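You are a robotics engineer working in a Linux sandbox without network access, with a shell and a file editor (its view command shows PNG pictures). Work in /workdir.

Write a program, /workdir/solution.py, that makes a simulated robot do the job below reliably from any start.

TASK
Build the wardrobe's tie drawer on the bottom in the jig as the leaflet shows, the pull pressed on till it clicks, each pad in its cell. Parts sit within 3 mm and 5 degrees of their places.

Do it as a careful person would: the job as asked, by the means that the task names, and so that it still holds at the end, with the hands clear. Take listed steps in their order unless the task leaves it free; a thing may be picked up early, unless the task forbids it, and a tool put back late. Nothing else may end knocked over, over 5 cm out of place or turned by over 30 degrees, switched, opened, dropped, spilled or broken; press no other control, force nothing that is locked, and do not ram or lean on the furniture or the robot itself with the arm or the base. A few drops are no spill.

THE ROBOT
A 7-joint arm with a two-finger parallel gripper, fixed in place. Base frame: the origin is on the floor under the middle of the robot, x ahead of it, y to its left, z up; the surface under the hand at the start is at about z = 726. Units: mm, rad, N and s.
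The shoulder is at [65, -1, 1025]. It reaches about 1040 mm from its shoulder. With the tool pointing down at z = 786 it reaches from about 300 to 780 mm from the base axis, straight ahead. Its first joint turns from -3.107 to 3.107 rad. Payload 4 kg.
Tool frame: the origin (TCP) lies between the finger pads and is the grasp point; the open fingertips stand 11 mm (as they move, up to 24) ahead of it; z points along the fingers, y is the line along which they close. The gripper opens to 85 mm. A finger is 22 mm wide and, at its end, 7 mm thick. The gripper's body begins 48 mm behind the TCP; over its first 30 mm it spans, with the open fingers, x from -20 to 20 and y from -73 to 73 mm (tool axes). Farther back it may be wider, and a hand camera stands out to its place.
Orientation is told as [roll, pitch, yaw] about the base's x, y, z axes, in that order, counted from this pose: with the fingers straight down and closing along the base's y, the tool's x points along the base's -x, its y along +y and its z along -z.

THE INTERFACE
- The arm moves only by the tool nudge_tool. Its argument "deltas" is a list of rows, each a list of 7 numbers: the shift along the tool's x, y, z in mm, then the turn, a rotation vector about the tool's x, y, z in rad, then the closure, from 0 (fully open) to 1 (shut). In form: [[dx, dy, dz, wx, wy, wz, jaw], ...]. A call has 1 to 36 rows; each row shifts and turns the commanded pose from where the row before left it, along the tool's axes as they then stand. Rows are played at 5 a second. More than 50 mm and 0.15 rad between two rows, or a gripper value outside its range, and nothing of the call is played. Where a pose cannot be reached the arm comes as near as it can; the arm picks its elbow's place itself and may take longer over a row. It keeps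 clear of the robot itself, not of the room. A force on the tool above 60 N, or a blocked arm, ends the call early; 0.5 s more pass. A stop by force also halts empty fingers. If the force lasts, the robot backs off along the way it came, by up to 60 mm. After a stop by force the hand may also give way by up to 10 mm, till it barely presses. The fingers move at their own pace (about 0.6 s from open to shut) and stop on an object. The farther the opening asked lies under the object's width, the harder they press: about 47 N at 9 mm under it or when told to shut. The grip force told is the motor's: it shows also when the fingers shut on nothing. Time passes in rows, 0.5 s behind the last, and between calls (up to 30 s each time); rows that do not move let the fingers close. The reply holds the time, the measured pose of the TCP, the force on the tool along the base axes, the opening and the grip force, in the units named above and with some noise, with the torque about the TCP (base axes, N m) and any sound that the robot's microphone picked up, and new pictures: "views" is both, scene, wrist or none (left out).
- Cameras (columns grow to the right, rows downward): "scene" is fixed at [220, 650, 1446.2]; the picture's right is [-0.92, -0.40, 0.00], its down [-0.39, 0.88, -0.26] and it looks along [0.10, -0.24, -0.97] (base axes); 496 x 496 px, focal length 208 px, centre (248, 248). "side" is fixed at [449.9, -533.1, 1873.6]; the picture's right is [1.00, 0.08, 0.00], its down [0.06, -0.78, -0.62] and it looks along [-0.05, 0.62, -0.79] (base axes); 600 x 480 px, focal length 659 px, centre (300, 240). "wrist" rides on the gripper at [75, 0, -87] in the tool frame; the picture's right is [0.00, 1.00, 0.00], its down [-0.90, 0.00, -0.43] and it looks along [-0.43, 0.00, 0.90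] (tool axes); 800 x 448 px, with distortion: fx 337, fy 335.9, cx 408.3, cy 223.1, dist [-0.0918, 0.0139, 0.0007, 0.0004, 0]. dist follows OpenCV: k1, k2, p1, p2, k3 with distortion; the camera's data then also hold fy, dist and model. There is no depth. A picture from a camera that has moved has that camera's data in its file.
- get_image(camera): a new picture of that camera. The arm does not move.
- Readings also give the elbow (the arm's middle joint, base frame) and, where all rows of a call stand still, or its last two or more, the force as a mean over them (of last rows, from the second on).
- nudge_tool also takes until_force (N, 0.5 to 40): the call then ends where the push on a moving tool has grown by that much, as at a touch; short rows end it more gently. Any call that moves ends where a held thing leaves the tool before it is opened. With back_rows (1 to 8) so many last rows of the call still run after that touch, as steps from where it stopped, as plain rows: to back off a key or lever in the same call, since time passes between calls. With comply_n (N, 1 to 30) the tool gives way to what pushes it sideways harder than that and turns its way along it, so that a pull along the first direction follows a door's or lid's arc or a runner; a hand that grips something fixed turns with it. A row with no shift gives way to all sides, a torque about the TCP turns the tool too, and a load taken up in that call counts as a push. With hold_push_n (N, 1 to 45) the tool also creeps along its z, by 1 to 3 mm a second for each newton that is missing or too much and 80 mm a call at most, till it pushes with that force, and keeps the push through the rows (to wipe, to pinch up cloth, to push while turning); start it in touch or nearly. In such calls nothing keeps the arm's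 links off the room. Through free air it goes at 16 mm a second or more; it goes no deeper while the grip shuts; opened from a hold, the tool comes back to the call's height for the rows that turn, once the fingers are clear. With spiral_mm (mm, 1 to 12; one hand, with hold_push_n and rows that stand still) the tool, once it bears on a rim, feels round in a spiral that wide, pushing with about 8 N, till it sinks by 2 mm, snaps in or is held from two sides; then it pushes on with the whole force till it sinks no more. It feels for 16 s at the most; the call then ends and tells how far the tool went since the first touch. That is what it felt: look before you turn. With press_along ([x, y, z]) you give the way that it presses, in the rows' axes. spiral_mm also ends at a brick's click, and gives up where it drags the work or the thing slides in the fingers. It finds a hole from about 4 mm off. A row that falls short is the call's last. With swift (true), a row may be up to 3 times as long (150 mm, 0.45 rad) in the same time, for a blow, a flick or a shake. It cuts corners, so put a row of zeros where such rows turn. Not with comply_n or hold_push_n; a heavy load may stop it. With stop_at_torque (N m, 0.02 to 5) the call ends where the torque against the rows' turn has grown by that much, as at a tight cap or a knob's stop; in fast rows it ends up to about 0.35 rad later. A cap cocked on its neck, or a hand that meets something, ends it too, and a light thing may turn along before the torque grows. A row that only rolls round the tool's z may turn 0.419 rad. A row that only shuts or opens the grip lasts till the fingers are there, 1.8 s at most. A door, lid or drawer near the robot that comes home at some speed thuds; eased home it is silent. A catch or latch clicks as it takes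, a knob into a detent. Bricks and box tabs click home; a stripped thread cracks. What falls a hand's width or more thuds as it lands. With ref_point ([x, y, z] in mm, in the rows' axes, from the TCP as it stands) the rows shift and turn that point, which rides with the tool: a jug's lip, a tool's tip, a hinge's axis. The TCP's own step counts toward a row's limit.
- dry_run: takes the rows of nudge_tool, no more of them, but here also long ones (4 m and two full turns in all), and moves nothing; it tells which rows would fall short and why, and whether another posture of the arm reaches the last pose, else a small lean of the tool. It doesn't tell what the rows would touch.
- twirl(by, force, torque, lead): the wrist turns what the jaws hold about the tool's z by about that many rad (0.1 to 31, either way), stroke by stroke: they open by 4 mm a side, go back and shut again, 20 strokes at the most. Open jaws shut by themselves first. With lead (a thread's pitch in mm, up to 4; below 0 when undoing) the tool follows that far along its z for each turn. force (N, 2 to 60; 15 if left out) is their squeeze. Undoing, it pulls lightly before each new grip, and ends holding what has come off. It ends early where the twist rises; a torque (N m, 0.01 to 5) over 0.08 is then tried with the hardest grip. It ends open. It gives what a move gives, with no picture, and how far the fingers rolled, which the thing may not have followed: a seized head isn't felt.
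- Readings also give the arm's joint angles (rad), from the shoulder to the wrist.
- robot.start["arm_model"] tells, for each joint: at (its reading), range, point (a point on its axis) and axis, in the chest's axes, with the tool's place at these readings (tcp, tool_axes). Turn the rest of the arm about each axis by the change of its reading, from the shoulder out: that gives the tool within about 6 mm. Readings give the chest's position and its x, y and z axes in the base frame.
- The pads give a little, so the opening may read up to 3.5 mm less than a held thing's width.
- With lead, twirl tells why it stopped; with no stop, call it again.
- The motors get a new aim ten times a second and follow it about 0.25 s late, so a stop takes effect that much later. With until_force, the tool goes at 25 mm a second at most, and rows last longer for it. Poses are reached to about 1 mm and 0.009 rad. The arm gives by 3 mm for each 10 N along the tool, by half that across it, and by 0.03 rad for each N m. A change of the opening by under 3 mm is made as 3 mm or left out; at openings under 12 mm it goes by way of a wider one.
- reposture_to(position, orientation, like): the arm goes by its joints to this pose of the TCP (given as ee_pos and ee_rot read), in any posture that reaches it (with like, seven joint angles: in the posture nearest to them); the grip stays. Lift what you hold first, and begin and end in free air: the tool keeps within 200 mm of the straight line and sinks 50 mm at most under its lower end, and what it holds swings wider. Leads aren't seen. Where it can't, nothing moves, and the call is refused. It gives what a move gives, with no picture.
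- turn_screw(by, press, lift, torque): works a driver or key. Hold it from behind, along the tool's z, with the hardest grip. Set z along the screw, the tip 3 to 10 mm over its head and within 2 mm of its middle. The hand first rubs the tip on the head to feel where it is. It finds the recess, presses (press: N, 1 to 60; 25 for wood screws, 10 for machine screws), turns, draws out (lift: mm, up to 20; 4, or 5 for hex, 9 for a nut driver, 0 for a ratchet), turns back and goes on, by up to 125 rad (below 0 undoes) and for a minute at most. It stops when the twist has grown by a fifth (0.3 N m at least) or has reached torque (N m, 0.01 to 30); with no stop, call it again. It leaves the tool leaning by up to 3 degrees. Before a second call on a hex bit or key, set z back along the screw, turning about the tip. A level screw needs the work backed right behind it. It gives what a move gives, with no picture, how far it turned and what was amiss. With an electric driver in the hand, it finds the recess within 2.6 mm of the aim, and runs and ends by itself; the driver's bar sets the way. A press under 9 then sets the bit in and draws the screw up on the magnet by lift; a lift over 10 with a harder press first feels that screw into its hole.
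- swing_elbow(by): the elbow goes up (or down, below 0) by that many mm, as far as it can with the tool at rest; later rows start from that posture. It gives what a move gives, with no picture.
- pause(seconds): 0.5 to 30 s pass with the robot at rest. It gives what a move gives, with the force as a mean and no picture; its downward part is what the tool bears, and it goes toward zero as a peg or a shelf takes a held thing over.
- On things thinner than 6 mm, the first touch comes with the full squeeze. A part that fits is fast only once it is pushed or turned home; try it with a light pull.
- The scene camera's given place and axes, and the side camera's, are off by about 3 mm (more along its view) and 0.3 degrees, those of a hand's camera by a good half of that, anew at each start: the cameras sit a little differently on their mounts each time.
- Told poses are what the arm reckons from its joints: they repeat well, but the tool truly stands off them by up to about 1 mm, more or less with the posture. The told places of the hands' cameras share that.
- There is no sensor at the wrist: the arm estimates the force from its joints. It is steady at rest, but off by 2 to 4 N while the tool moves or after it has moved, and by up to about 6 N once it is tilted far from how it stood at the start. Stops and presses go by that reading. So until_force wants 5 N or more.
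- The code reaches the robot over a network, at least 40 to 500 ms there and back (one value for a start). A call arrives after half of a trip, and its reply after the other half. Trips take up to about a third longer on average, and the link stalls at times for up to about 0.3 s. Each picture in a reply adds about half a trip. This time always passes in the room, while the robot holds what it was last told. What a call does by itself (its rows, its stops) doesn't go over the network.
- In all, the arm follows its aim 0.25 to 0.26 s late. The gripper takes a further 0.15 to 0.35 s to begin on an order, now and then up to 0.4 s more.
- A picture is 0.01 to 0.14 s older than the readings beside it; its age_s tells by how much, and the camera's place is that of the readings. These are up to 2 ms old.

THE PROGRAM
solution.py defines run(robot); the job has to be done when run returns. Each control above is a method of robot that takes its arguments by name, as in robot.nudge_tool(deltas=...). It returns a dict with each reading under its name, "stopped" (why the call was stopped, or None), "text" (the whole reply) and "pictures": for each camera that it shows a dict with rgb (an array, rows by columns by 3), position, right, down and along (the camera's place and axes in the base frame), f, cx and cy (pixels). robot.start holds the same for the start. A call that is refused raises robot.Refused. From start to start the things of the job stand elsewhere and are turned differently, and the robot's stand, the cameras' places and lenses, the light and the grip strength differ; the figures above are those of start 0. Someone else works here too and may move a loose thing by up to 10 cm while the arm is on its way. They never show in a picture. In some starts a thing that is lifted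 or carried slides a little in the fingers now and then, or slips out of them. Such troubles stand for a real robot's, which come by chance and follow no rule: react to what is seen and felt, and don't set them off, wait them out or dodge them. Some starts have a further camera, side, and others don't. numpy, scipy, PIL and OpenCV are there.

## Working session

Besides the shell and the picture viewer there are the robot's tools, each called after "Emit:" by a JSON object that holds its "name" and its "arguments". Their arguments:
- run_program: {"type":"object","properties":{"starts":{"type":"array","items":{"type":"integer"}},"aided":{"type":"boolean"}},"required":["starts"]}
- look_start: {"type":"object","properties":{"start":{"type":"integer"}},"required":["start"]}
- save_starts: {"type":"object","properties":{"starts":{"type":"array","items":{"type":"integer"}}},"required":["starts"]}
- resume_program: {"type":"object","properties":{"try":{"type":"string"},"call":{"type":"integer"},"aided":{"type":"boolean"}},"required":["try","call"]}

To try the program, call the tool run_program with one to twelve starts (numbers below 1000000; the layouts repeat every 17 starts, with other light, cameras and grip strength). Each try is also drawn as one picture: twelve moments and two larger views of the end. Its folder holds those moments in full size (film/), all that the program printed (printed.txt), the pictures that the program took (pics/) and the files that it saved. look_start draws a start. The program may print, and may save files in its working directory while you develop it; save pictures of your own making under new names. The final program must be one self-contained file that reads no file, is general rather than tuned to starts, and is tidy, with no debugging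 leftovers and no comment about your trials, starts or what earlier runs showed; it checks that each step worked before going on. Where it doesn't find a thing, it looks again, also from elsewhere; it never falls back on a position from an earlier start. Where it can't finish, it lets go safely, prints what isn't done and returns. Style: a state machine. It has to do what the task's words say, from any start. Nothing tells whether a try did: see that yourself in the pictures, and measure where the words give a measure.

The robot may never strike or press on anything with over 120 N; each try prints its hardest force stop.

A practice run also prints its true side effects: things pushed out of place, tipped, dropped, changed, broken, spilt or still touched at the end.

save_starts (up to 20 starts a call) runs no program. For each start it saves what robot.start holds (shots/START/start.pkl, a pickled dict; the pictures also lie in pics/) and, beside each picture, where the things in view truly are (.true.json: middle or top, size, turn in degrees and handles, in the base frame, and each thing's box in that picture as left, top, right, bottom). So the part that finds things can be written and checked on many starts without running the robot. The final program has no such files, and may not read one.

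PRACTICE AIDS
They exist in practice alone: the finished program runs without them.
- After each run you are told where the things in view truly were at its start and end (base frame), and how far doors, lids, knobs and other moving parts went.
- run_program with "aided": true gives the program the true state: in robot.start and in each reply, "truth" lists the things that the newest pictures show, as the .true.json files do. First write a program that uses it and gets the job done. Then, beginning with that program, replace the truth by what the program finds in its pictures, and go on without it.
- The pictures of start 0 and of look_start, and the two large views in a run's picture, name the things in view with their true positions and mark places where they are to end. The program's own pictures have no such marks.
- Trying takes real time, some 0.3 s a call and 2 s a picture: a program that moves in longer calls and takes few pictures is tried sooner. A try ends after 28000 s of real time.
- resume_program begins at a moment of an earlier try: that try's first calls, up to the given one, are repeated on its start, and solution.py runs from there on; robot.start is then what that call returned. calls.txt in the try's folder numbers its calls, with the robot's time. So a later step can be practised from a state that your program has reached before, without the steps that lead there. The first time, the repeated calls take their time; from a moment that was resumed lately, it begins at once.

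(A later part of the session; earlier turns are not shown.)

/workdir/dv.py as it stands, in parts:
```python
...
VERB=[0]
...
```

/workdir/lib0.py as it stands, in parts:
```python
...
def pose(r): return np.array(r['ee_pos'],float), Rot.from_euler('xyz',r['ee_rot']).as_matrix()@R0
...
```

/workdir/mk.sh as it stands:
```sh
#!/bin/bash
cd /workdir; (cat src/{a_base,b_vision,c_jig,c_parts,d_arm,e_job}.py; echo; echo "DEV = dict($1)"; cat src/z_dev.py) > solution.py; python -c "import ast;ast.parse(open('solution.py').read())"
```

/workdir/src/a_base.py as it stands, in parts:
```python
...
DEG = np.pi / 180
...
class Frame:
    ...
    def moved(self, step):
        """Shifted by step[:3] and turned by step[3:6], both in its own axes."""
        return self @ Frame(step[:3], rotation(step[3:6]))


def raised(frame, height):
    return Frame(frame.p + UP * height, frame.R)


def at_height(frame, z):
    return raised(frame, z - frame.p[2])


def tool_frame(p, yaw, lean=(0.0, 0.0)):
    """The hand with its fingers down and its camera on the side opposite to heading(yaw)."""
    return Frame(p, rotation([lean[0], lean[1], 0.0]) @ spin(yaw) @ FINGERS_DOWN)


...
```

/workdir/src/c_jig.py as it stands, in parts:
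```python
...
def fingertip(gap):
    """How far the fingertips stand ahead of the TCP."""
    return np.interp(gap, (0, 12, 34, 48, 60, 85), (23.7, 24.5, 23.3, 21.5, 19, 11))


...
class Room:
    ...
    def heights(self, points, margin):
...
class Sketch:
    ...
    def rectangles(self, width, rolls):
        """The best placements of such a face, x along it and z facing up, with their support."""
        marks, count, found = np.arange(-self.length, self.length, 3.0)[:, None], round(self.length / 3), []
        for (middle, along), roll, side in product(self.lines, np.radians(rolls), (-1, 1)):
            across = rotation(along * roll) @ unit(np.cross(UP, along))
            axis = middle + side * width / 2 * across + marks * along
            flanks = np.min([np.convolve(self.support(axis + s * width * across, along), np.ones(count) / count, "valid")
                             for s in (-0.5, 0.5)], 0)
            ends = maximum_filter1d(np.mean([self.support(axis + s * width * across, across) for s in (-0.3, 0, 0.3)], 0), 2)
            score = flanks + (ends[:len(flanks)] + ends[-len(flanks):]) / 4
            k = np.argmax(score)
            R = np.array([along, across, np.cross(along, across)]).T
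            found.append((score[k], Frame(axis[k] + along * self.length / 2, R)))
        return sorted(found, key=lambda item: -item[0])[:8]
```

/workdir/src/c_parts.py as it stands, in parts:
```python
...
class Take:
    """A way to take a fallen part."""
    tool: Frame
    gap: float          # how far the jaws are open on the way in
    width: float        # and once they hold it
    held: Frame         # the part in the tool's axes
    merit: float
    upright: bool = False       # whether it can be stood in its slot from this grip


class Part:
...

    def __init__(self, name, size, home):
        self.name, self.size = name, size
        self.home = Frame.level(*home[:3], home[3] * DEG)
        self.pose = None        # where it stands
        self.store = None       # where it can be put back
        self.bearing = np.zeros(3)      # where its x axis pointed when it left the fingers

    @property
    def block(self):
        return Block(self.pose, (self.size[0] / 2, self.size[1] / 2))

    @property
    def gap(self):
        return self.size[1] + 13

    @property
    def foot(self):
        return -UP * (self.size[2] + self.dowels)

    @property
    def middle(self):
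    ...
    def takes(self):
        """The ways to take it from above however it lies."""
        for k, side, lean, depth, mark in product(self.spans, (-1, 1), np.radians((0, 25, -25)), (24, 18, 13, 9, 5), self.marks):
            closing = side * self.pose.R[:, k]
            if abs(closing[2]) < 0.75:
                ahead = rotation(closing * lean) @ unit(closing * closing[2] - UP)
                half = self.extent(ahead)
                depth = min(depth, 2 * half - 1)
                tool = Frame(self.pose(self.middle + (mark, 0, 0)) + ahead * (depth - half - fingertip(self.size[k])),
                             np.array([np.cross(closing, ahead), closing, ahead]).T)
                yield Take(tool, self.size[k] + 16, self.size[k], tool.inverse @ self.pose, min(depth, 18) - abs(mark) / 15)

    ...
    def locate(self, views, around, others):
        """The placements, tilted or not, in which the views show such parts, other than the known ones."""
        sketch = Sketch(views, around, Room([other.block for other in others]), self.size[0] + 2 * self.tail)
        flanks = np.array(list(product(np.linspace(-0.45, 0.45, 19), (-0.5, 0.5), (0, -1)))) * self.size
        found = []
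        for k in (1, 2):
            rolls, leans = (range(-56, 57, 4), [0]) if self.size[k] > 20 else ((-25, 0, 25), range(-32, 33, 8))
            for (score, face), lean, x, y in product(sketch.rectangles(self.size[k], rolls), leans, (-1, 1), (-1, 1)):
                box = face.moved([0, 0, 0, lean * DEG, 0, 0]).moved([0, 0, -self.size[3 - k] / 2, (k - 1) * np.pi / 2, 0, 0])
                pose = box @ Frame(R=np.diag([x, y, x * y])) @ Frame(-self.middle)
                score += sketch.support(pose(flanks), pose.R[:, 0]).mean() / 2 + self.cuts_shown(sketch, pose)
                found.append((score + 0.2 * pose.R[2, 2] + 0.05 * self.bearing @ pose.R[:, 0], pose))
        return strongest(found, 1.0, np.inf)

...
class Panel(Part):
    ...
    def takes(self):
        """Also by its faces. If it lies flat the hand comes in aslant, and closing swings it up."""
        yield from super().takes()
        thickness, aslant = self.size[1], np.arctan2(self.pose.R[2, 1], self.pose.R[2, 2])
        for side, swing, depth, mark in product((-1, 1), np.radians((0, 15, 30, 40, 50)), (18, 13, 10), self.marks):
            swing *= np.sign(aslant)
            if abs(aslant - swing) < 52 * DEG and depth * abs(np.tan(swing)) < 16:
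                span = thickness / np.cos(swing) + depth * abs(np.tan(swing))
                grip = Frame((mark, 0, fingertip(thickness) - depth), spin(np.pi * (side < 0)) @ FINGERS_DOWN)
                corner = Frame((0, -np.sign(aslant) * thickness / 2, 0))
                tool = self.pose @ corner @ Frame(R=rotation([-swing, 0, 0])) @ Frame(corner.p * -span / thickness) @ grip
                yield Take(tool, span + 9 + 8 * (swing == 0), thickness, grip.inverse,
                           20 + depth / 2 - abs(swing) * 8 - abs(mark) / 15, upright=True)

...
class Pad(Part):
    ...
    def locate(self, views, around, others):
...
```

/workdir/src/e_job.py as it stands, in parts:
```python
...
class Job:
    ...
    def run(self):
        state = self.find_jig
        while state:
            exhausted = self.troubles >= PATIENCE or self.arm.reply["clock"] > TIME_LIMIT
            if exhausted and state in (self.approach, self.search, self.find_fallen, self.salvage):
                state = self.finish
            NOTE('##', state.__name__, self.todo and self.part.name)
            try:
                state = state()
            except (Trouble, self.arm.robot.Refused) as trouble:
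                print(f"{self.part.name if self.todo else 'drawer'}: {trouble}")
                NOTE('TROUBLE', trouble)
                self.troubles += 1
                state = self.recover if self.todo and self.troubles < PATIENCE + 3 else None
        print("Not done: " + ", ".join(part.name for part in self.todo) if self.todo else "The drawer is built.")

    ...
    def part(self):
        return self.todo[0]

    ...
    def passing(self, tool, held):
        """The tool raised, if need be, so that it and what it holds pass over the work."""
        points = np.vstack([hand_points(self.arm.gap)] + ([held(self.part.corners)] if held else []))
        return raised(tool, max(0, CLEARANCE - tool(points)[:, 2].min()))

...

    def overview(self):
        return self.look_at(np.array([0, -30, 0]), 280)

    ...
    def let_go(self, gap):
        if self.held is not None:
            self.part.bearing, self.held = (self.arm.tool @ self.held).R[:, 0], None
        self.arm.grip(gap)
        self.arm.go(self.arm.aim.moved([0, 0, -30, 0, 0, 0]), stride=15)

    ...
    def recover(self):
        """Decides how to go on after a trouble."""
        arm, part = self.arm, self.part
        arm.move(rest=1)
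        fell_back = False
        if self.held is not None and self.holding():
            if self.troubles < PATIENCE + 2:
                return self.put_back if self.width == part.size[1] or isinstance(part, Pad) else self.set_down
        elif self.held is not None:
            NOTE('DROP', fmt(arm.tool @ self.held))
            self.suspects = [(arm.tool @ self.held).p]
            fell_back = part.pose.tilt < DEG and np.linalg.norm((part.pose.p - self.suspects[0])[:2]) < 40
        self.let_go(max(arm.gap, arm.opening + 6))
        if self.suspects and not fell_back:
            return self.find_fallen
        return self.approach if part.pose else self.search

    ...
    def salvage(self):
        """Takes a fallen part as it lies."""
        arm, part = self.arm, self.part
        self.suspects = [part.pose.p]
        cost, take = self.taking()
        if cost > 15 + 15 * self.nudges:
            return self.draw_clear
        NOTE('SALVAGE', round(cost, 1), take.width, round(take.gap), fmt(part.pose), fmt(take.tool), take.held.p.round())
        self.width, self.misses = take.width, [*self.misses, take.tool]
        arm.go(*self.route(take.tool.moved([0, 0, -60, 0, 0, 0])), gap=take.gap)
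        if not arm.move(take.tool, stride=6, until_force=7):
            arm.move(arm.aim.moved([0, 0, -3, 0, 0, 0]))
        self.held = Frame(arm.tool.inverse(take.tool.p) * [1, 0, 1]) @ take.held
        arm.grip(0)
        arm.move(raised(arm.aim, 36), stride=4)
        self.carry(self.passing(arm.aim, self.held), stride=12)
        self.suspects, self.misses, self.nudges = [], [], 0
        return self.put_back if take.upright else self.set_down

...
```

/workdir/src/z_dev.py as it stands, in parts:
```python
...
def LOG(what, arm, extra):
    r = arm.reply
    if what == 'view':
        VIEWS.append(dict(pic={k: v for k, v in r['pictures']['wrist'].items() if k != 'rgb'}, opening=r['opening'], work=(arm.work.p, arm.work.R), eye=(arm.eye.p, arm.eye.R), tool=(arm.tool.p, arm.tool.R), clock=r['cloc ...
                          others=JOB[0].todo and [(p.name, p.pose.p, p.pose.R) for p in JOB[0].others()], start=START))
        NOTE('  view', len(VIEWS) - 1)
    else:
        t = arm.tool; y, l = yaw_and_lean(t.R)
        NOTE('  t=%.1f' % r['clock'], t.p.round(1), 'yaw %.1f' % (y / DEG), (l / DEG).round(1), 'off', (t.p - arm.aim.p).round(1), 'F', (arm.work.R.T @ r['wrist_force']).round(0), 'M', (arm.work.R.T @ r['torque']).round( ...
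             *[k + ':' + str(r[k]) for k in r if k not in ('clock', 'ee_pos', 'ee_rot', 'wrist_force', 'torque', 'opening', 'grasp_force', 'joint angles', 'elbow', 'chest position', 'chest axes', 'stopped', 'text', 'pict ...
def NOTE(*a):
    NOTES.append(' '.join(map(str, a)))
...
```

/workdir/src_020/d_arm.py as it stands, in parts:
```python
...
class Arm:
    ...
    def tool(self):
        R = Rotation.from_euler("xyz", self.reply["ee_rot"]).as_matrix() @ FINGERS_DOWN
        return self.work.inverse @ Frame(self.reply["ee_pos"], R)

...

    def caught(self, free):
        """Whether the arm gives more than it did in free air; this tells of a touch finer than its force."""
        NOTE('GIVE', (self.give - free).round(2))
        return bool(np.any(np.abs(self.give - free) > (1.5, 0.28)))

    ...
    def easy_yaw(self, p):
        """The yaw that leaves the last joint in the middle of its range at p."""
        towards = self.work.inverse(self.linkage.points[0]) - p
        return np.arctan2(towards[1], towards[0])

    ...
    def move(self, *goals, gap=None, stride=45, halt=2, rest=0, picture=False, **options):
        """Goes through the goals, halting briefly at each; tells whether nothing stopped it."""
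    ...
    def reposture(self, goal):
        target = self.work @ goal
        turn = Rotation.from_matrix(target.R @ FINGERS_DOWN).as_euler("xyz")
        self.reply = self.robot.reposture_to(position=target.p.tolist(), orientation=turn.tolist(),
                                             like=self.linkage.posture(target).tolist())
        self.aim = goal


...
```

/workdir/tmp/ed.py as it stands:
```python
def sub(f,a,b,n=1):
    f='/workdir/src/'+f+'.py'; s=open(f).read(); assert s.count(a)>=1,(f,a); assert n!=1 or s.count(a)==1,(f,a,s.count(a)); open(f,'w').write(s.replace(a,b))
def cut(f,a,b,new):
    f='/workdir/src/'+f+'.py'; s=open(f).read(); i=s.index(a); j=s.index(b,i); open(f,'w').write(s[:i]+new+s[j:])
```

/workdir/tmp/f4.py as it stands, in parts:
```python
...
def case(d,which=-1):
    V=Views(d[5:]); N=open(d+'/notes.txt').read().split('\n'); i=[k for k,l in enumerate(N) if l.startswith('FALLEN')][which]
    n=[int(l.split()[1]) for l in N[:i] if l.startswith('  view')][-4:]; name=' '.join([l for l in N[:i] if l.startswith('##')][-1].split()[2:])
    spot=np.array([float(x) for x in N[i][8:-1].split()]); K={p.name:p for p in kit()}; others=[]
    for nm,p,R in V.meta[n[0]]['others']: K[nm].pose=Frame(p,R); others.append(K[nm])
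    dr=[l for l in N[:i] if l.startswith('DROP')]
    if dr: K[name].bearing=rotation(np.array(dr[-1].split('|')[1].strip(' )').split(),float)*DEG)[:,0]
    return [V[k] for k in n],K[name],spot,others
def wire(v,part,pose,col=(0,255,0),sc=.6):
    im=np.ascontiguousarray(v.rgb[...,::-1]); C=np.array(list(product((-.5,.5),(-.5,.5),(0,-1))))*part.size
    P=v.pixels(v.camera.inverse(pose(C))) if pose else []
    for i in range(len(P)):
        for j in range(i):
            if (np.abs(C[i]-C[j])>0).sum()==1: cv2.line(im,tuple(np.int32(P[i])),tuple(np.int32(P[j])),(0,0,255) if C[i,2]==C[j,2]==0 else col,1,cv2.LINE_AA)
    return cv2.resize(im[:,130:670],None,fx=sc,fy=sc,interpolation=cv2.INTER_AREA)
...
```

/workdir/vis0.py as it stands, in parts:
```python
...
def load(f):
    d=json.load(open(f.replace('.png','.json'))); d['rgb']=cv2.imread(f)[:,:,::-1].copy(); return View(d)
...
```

```bash
cd /workdir && sed -n '/SALVAGE -15.6/,$p' runs/021_start71/notes.txt | cut -c1-185 | head -30; echo; grep -n -m1 -B22 -A6 'TROUBLE the hand did not reach' runs/021_start69/notes.txt | grep -v view | cut -c1-185; cat > tmp/f7.py <<'EOF'
exec(open('tmp/f4.py').read().split("if __name__=='__main__':\n  ims")[0])
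ims=[]
for a in sys.argv[1:]:
    d,k=a.split(':'); vs,part,spot,others=case('runs/'+d,int(k)); VERB[0]=1; print(a,end=''); P=part.locate(vs,spot,others); VERB[0]=0
    ims.append(np.hstack([wire(v,part,P and P[0],sc=.7) for v in vs]))
cv2.imwrite('tmp/o.png',np.vstack(ims))
EOF
python tmp/f7.py 021_start69:0 021_start76:1 021_start79:0
```

```text
SALVAGE -15.6 12 40 (178.65 1.83 36.50 | 68.52 -69.80 -68.60) (183.56 1.99 46.47 | 96.91 97.58 44.48) [0. 0. 6.]
  t=149.8 [137.7   1.4  85. ] yaw -90.2 [ -1.1 -50.1] off [ 0.1 -1.3 -0. ] F [-2. -0.  0.] M [ 0.04 -0.14  0.08] op 40.3 0.0  
  t=152.8 [183.8   0.4  45.7] yaw -90.2 [ -1.1 -49.9] off [ 0.2 -1.6 -0.8] F [-1.  1.  0.] M [-0.18 -0.19 -0.12] op 40.3 0.1 {'until_force': 7} 
  t=154.1 [186.4   0.7  56.2] yaw -90.3 [ -0.8 -52.2] off [ 2.8 -1.3  9.7] F [ 1. -2. 20.] M [-0.17 -0.83 -0.15] op 18.0 51.0  
  t=156.5 [183.6   0.7  82.3] yaw -89.8 [ -0.8 -49.9] off [-0.  -1.3 -0.2] F [-1.  2. -0.] M [-0.21  0.07 -0.37] op 12.1 51.0  
  t=158.1 [183.6   0.3 129.4] yaw -89.8 [ -0.8 -49.9] off [-0.  -1.7  0.1] F [-2.  3.  1.] M [-0.3   0.11 -0.33] op 12.1 50.9  
## put_back right side
  t=158.9 [183.8   0.2 129.4] yaw -89.8 [ -0.8 -49.9] off [ 0.2 -1.8  0.1] F [-2.  3.  0.] M [-0.26  0.1  -0.31] op 12.1 51.1  
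  t=162.0 [-216.2   -0.9  143.8] yaw -90.1 [ 0.2 -4.2] off [38.8  0.7 56. ] F [-1.  1. -0.] M [-0.12  0.   -0.13] op 12.1 51.2   out of reach, approached as far as the arm can:row 10 (r
  t=162.8 [-221.3   -0.1  135. ] yaw -90.6 [ 0.1 -3.3] off [33.7  1.5 47.2] F [-2.  0.  1.] M [-0.04 -0.3  -0.1 ] op 12.1 51.0   out of reach, approached as far as the arm can:row 1 (ro
  t=163.7 [-222.5   -0.7  131.5] yaw -90.5 [ 0.1 -3.1] off [32.5  0.9 43.7] F [-1.  0. -0.] M [ 0.01 -0.12 -0.08] op 12.1 50.9   out of reach, approached as far as the arm can:row 1 (ro
TROUBLE the hand did not reach its place
## recover right side
  t=164.5 [-222.4   -0.7  131.7] yaw -90.6 [ 0.1 -3.1] off [ 0.1 -0.   0.2] F [-1.  0. -0.] M [-0.01 -0.11 -0.07] op 12.1 50.8  
## put_back right side
  t=165.7 [-222.7   -0.6  146. ] yaw -90.6 [ 0.1 -3.2] off [-0.2  0.1  0.8] F [-1. -1.  1.] M [ 0.22 -0.12 -0.1 ] op 12.1 51.0  
  t=166.6 [-224.6    0.1  145.6] yaw -90.6 [ 0.4 -2.8] off [30.4  1.7 57.8] F [-1. -1.  2.] M [ 0.05 -0.1  -0.06] op 12.1 50.8   out of reach, approached as far as the arm can:row 1 (ro
  t=167.4 [-226.9    1.9  140.3] yaw -91.1 [ 0.2 -2.1] off [28.1  3.5 52.5] F [-1.  0.  1.] M [-0.09 -0.23 -0.01] op 12.1 50.4   out of reach, approached as far as the arm can:row 1 (ro
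  t=168.2 [-228.7    2.6  135.6] yaw -91.1 [ 0.5 -1.7] off [26.3  4.2 47.8] F [-2. -0.  1.] M [-0.05 -0.25 -0.11] op 12.1 50.8   out of reach, approached as far as the arm can:row 1 (ro
TROUBLE the hand did not reach its place
## recover right side
  t=169.0 [-228.6    2.6  135.9] yaw -91.0 [ 0.5 -1.7] off [ 0.1 -0.   0.3] F [-2. -0.  1.] M [-0.04 -0.23 -0.1 ] op 12.1 50.8  
## put_back right side
  t=170.1 [-228.4    2.6  146.2] yaw -91.0 [ 0.5 -1.8] off [ 0.3 -0.   0.4] F [-2.  1. -1.] M [-0.2  -0.11 -0.1 ] op 12.1 50.8  
  t=170.9 [-230.5    2.9  146.9] yaw -91.1 [ 0.5 -1.7] off [24.5  4.5 59.1] F [-2.  0. -2.] M [-0.01 -0.15 -0.19] op 12.1 51.0   out of reach, approached as far as the arm can:row 1 (ro
  t=171.7 [-233.1    3.7  136.8] yaw -91.5 [ 0.4 -1. ] off [21.9  5.3 49. ] F [-2.  0.  1.] M [-0.14 -0.14 -0.09] op 12.1 50.5   out of reach, approached as far as the arm can:row 1 (ro
  t=172.6 [-234.5    4.3  129.1] yaw -91.5 [ 0.6 -0.5] off [20.5  5.9 41.3] F [-1. -0. -0.] M [-0.13  0.02 -0.02] op 12.1 50.8   out of reach, approached as far as the arm can:row 1 (ro
TROUBLE the hand did not reach its place
## recover right side
  t=173.4 [-234.7    4.3  129.3] yaw -91.5 [ 0.6 -0.5] off [-0.2  0.   0.2] F [-1. -0. -0.] M [-0.11  0.03 -0.03] op 12.1 50.6  

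469-  t=417.4 [  0.2  -6.  192.4] yaw -97.4 [14.7 -1.7] off [-0.4  0.5  0.4] F [ 1.  0. -1.] M [-0.22  0.1  -0.02] op 84.9 0.0  
471-  t=418.8 [-106.6  -48.1  192.4] yaw -97.6 [15.  -2.1] off [-0.9 -0.2  0.4] F [1. 1. 1.] M [-0.18  0.15  0.07] op 84.9 0.1  
473-  t=420.6 [ 93.  -74.2 192.1] yaw -97.6 [14.9 -2. ] off [0.4 0.  0.1] F [-1.  1. -2.] M [-0.29 -0.04 -0.01] op 84.9 0.1  
475-  t=422.2 [  5.   29.5 190. ] yaw -97.7 [24.8 -3.2] off [-0.5 -0.3  0.5] F [ 2. -0. -0.] M [-0.09  0.1   0.19] op 84.9 0.1  
477-FALLEN [ 3. 11.  0.]
478-candidate 2.24 (3.32 10.24 3.86 | -89.51 -33.05 29.22)
479-## salvage near long divider
480-SALVAGE 0.4 36 52 (3.32 10.24 3.86 | -89.51 -33.05 29.22) (43.99 22.24 25.02 | 155.54 54.40 -32.45) [-27. -18.  35.]
481-  t=434.0 [61.  41.5 79.3] yaw -141.4 [-18.7  17.1] off [-0.1  0.2 -0. ] F [ 0.  0. -1.] M [ 0.03 -0.12  0.02] op 52.1 0.0  
482-  t=437.0 [43.6 22.5 25.2] yaw -141.4 [-18.6  17. ] off [-0.4  0.3  0.1] F [ 0.  1. -1.] M [-0.02 -0.09  0.06] op 52.1 0.0 {'until_force': 7} 
483-  t=438.1 [43.5 22.6 25.3] yaw -141.6 [-18.7  17. ] off [-0.5  0.4  0.2] F [-1. -1. -2.] M [ 0.22 -0.08  0.01] op 36.0 39.1  
484-  t=440.5 [43.5 22.5 60.5] yaw -141.7 [-18.6  17. ] off [-0.5  0.3 -0.6] F [-2.  1. -3.] M [-0.09 -0.3  -0.21] op 36.0 39.0  
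485-  t=442.3 [ 44.2  21.8 110.8] yaw -141.6 [-18.7  17. ] off [ 0.2 -0.4  0.1] F [-0.  1. -1.] M [-0.01 -0.21 -0.08] op 36.0 38.5  
486-## set_down near long divider
487-  t=449.5 [-283.5  -34.9  110.9] yaw 73.9 [23.1  1.4] off [24.5  4.4 61.5] F [ 1.  1. -2.] M [-0.05  0.2   0.17] op 36.0 39.1   out of reach, approached as far as the arm can:row 33
488-  t=450.4 [-282.6  -33.6  108.5] yaw 73.8 [23.1  1.4] off [25.4  5.7 59.1] F [1. 1. 0.] M [-0.4   0.04  0.06] op 36.0 38.7   out of reach, approached as far as the arm can:row 2 (ro
489-  t=451.2 [-282.7  -33.5  107.3] yaw 73.8 [23.1  1.4] off [25.3  5.8 57.9] F [1. 2. 1.] M [-0.46  0.09  0.22] op 36.0 38.9   out of reach, approached as far as the arm can:row 1 (ro
490-  t=452.0 [-283.1  -32.8  106.3] yaw 73.8 [23.1  1.4] off [24.9  6.5 56.9] F [ 1. -0. -2.] M [-0.08  0.06  0.24] op 36.0 38.4   out of reach, approached as far as the arm can:row 1 
491:TROUBLE the hand did not reach its place
492-## recover near long divider
493-  t=452.7 [-283.1  -32.8  106.4] yaw 73.8 [23.1  1.4] off [0.  0.  0.1] F [ 1. -0. -2.] M [-0.09  0.06  0.23] op 36.0 38.9  
494-## set_down near long divider
495-  t=454.1 [-286.   -32.3  119.7] yaw 76.5 [23.7  1.1] off [22.   7.  70.3] F [ 0.  0. -2.] M [ 0.01 -0.03  0.12] op 36.0 39.0   out of reach, approached as far as the arm can:row 4 
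496-  t=454.9 [-285.3  -31.9  119. ] yaw 76.5 [23.7  1.1] off [22.7  7.4 69.6] F [ 0. -0. -2.] M [-0.04 -0.02  0.08] op 36.0 39.2   out of reach, approached as far as the arm can:row 1 
497-  t=455.6 [-285.9  -31.   117.8] yaw 76.5 [23.6  1.1] off [22.1  8.3 68.4] F [ 2. -1. -1.] M [-0.05  0.1   0.23] op 36.0 38.4   out of reach, approached as far as the arm can:row 1 
021_start69:0      candidate 2.18 (-354.49 3.66 6.89 | 65.70 -74.41 -74.10)
021_start76:1      candidate 1.65 (144.47 5.96 2.81 | -0.03 -0.03 -89.97)
021_start79:0      candidate 2.2 (151.12 0.03 2.54 | -66.37 -74.05 74.74)
```

View /workdir/tmp/o.png

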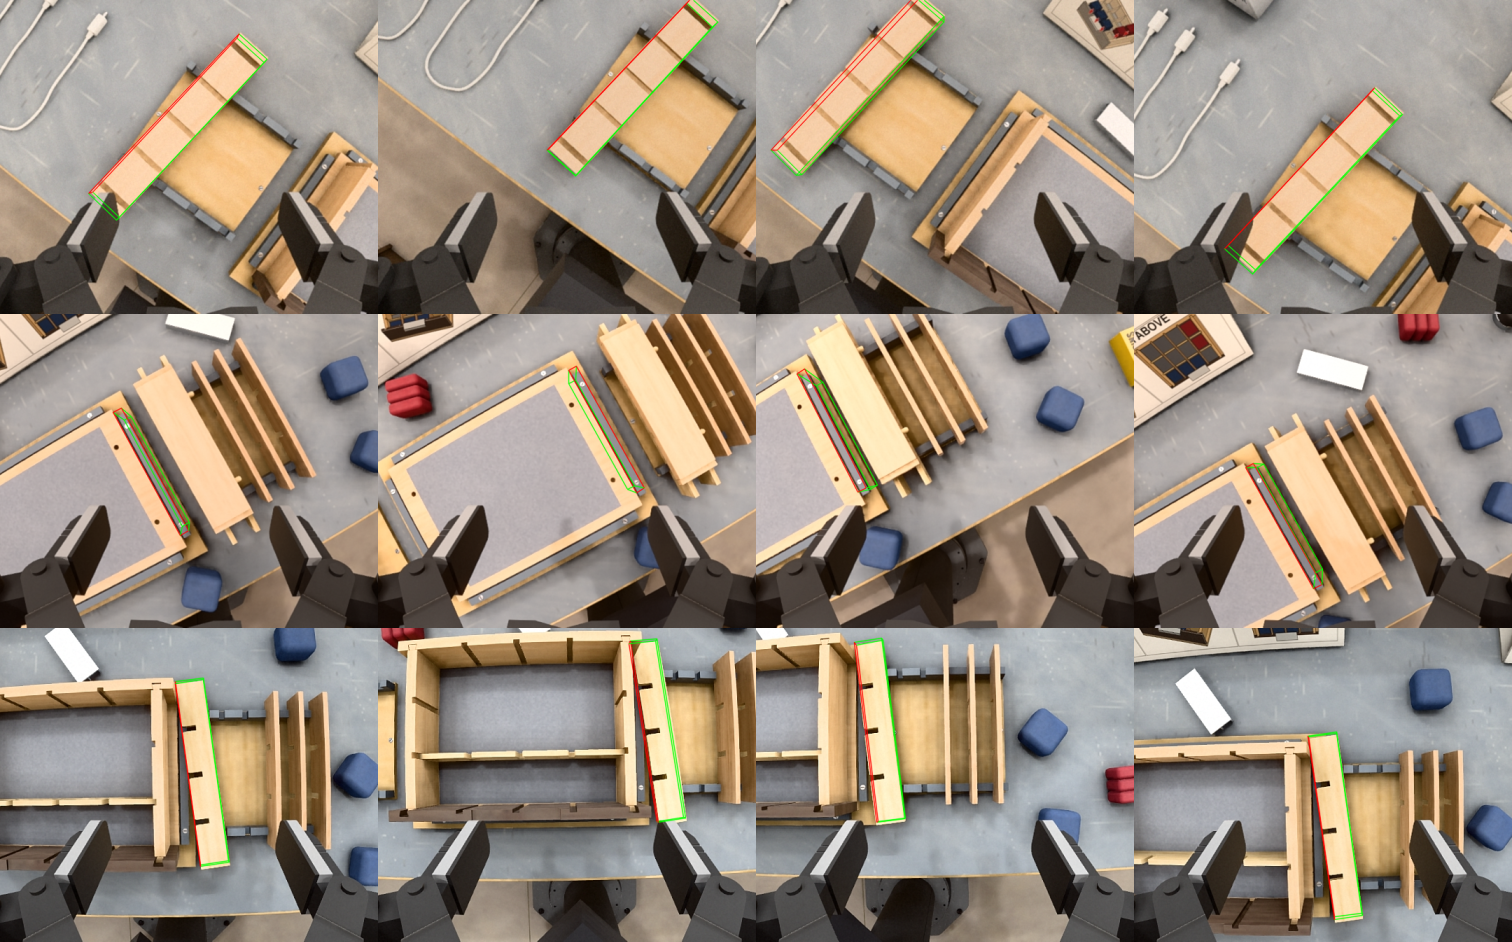

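```bash
cd /workdir && grep -m1 'out of reach' runs/021_start71/notes.txt | cut -c140-700; grep -m1 'out of reach' runs/021_start69/notes.txt | cut -c140-700; grep -l 'out of reach' runs/01[3-9]*/notes.txt runs/02*/notes.txt; python - <<'EOF'
import pickle,numpy as np
st=pickle.load(open('shots/3/start.pkl','rb')); print(np.round(st['arm_model']['range'],2).tolist()); print({k:v for k,v in st.items() if 'joints' in k})
EOF
grep -m3 -o 'swing_elbow.*' runs/021_start71/calls.txt; ls runs/021_start71 | head
```

```text
ch, approached as far as the arm can:row 10 (row 10: joint 1 at its end (1 is at the shoulder); short by 39.0 mm and 0.07 rad)
h, approached as far as the arm can:row 33 (row 33: joint 1 at its end (1 is at the shoulder); short by 5.0 mm and 0.052 rad)
runs/021_start69/notes.txt
runs/021_start71/notes.txt
[[-3.05, 3.05], [-2.2, 2.2], [-3.05, 3.05], [0.03, 2.53], [-3.05, 3.05], [-2.04, 2.04], [-3.05, 3.05]]
{}
calls.txt
film
film.png
notes.txt
pics
printed.txt
solution.py
views.pkl
```

```bash
cd /workdir && python - <<'EOF'
exec(open('tmp/ed.py').read())
P,J='c_parts','e_job'
sub('z_dev',"'op', r['opening'], r['grasp_force'],","'op', r['opening'], r['grasp_force'], 'J', np.round(r['joint angles'][:3], 1),")
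sub('d_arm','''    def caught(self, free):''','''    @property
    def wound(self):
        """Whether the upper arm has twisted so far that the first joint may run into its end."""
        return abs(self.reply["joint angles"][2]) > 1.3

    def caught(self, free):''')
sub(J,'''            try:
                state = state()
''','''            try:
                if self.arm.wound and state in (self.approach, self.salvage, self.put_back, self.set_down):
                    self.unwind()
                state = state()
''')
sub(J,'''    def overview(self):''','''    def unwind(self):
        """Brings the arm back to its plain posture, high over the drawer."""
        arm, point = self.arm, np.array([0, -20, 330])
        arm.move(self.passing(arm.aim, self.held), stride=6)
        arm.move(at_height(arm.aim, point[2]))
        NOTE('UNWIND', arm.reply['joint angles'])
        arm.reposture(tool_frame(point, arm.easy_yaw(point)))

    def overview(self):''')
sub(J,"fell_back = part.pose.tilt < DEG and np.linalg.norm((part.pose.p - self.suspects[0])[:2]) < 40","XX")
cut(J,"            self.suspects = [(arm.tool @ self.held).p]\n            XX","        self.let_go(max",'''            place = (arm.tool @ self.held).p
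            fell_back = not self.suspects and part.pose.tilt < DEG and np.linalg.norm((part.pose.p - place)[:2]) < 40
            self.suspects = [place]
''')
sub(P,'''        flanks = np.array(list(product(np.linspace(-0.45, 0.45, 19), (-0.5, 0.5), (0, -1)))) * self.size
        found = []
''','''        flanks = np.array(list(product(np.linspace(-0.45, 0.45, 19), (-0.5, 0.5), (0, -1)))) * self.size
        askew, found = np.arange(10, 59, 4), []
''')
sub(P,"rolls, leans = (range(-56, 57, 4), [0]) if","rolls, leans = ((0, *askew, *-askew), [0]) if")
sub(P,'''                found.append((score + 0.2 * pose''','''                score -= np.clip(sketch.room.heights(pose(flanks), 0) - pose(flanks)[:, 2] - 3, 0, 20).mean() / 10
                found.append((score + 0.2 * pose''')
sub('c_jig','''            score = flanks + (ends[:len(flanks)] + ends[-len(flanks):]) / 4
''','''            score = flanks + (ends[:len(flanks)] + ends[-len(flanks):]) / 4 + 0.1 * (roll == 0)
''')
sub(P,"    upright: bool = False","    depth: float        # how far the fingers reach along it\n    upright: bool = False")
sub(P,"tool.inverse @ self.pose, min(depth, 18) - abs(mark) / 15)","tool.inverse @ self.pose, min(depth, 18) - abs(mark) / 15, depth)")
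sub(P,"abs(mark) / 15, upright=True)","abs(mark) / 15, depth, upright=True)")
sub(J,'''        if not arm.move(take.tool, stride=6, until_force=7):
            arm.move(arm.aim.moved([0, 0, -3, 0, 0, 0]))
''','''        if not arm.move(take.tool.moved([0, 0, 10 * (take.depth < 8 and not take.upright), 0, 0, 0]), stride=6, until_force=7):
            arm.move(raised(arm.aim, 8), arm.aim.moved([0, 0, fingertip(take.gap) - fingertip(take.width) - 0.3, 0, 0, 0]))
''')
EOF
python tmp/f7.py 021_start69:1 021_start69:2 021_start76:0 021_start76:1 021_start76:2 021_start79:0 021_start79:1; python tmp/f4.py | grep cand
```

```text
021_start69:1      candidate 2.34 (-0.58 21.53 4.14 | -86.65 -28.40 27.77)
021_start69:2      candidate 2.34 (-0.47 8.40 1.98 | -86.02 -31.15 31.04)
021_start76:0      candidate 1.71 (-74.98 -20.39 5.86 | -70.47 67.25 -66.99)
021_start76:1      candidate 1.66 (228.70 6.44 36.30 | -69.10 69.21 -68.57)
021_start76:2      candidate 1.42 (180.33 0.57 36.81 | -68.01 -70.44 69.02)
021_start79:0      candidate 2.3 (151.12 0.03 2.54 | -66.37 -74.05 74.74)
021_start79:1      candidate 2.4 (150.11 -0.76 4.88 | -65.61 -74.35 73.73)
56 right short divider      candidate 2.2 (233.64 -14.12 4.50 | -63.88 -77.31 77.64)
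57 far long divider      candidate 1.69 (14.38 23.45 62.36 | 1.10 -11.32 11.10)
58 back      candidate 1.64 (-226.38 26.70 49.39 | -0.09 -0.06 -114.19)
59 front      candidate 1.77 (-354.33 2.14 52.24 | -0.10 -0.10 -90.05)
60 left short divider      candidate 2.26 (-74.38 -17.06 53.05 | -69.96 -56.00 81.65)
61 back      candidate 2.08 (-388.81 2.28 9.42 | 68.09 -71.40 -71.91)
62 near long divider      candidate 2.4 (202.31 1.01 5.07 | 64.37 76.10 75.55)
63 far long divider      candidate 2.39 (84.13 50.15 41.14 | -4.81 114.74 111.29)
64 right side      candidate 2.4 (40.88 -13.80 7.63 | 68.42 69.85 68.50)
65 left side      candidate 1.91 (-246.42 -8.02 12.21 | 62.73 -60.99 -73.75)
66 near long divider      candidate 2.19 (39.55 -50.51 35.08 | -43.30 -115.53 123.07)
67 left short divider      candidate 1.87 (147.91 -16.67 7.68 | -40.47 -40.67 83.09)
```

```bash
cd /workdir && python - <<'EOF'
exec(open('tmp/ed.py').read())
sub('e_job',"10 * (take.depth < 8","7 * (take.depth < 8")
sub('e_job',"arm.move(raised(arm.aim, 8), arm.aim.moved([0, 0, fingertip(take.gap) - fingertip(take.width) - 0.3, 0, 0, 0]))",
"advance = fingertip(take.width) - fingertip(take.gap)\n            arm.move(*(arm.aim.moved([0, 0, -back, 0, 0, 0]) for back in (advance + 6, advance + 0.3)))")
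EOF
./mk.sh "" && python mock.py 3 2>&1 | tail -3; ./mk.sh "drop={'Pad':0.5,'Pull':0.5,'Panel':0.06}"
```

```text
The drawer is built.
3 time 533 pics 83
```

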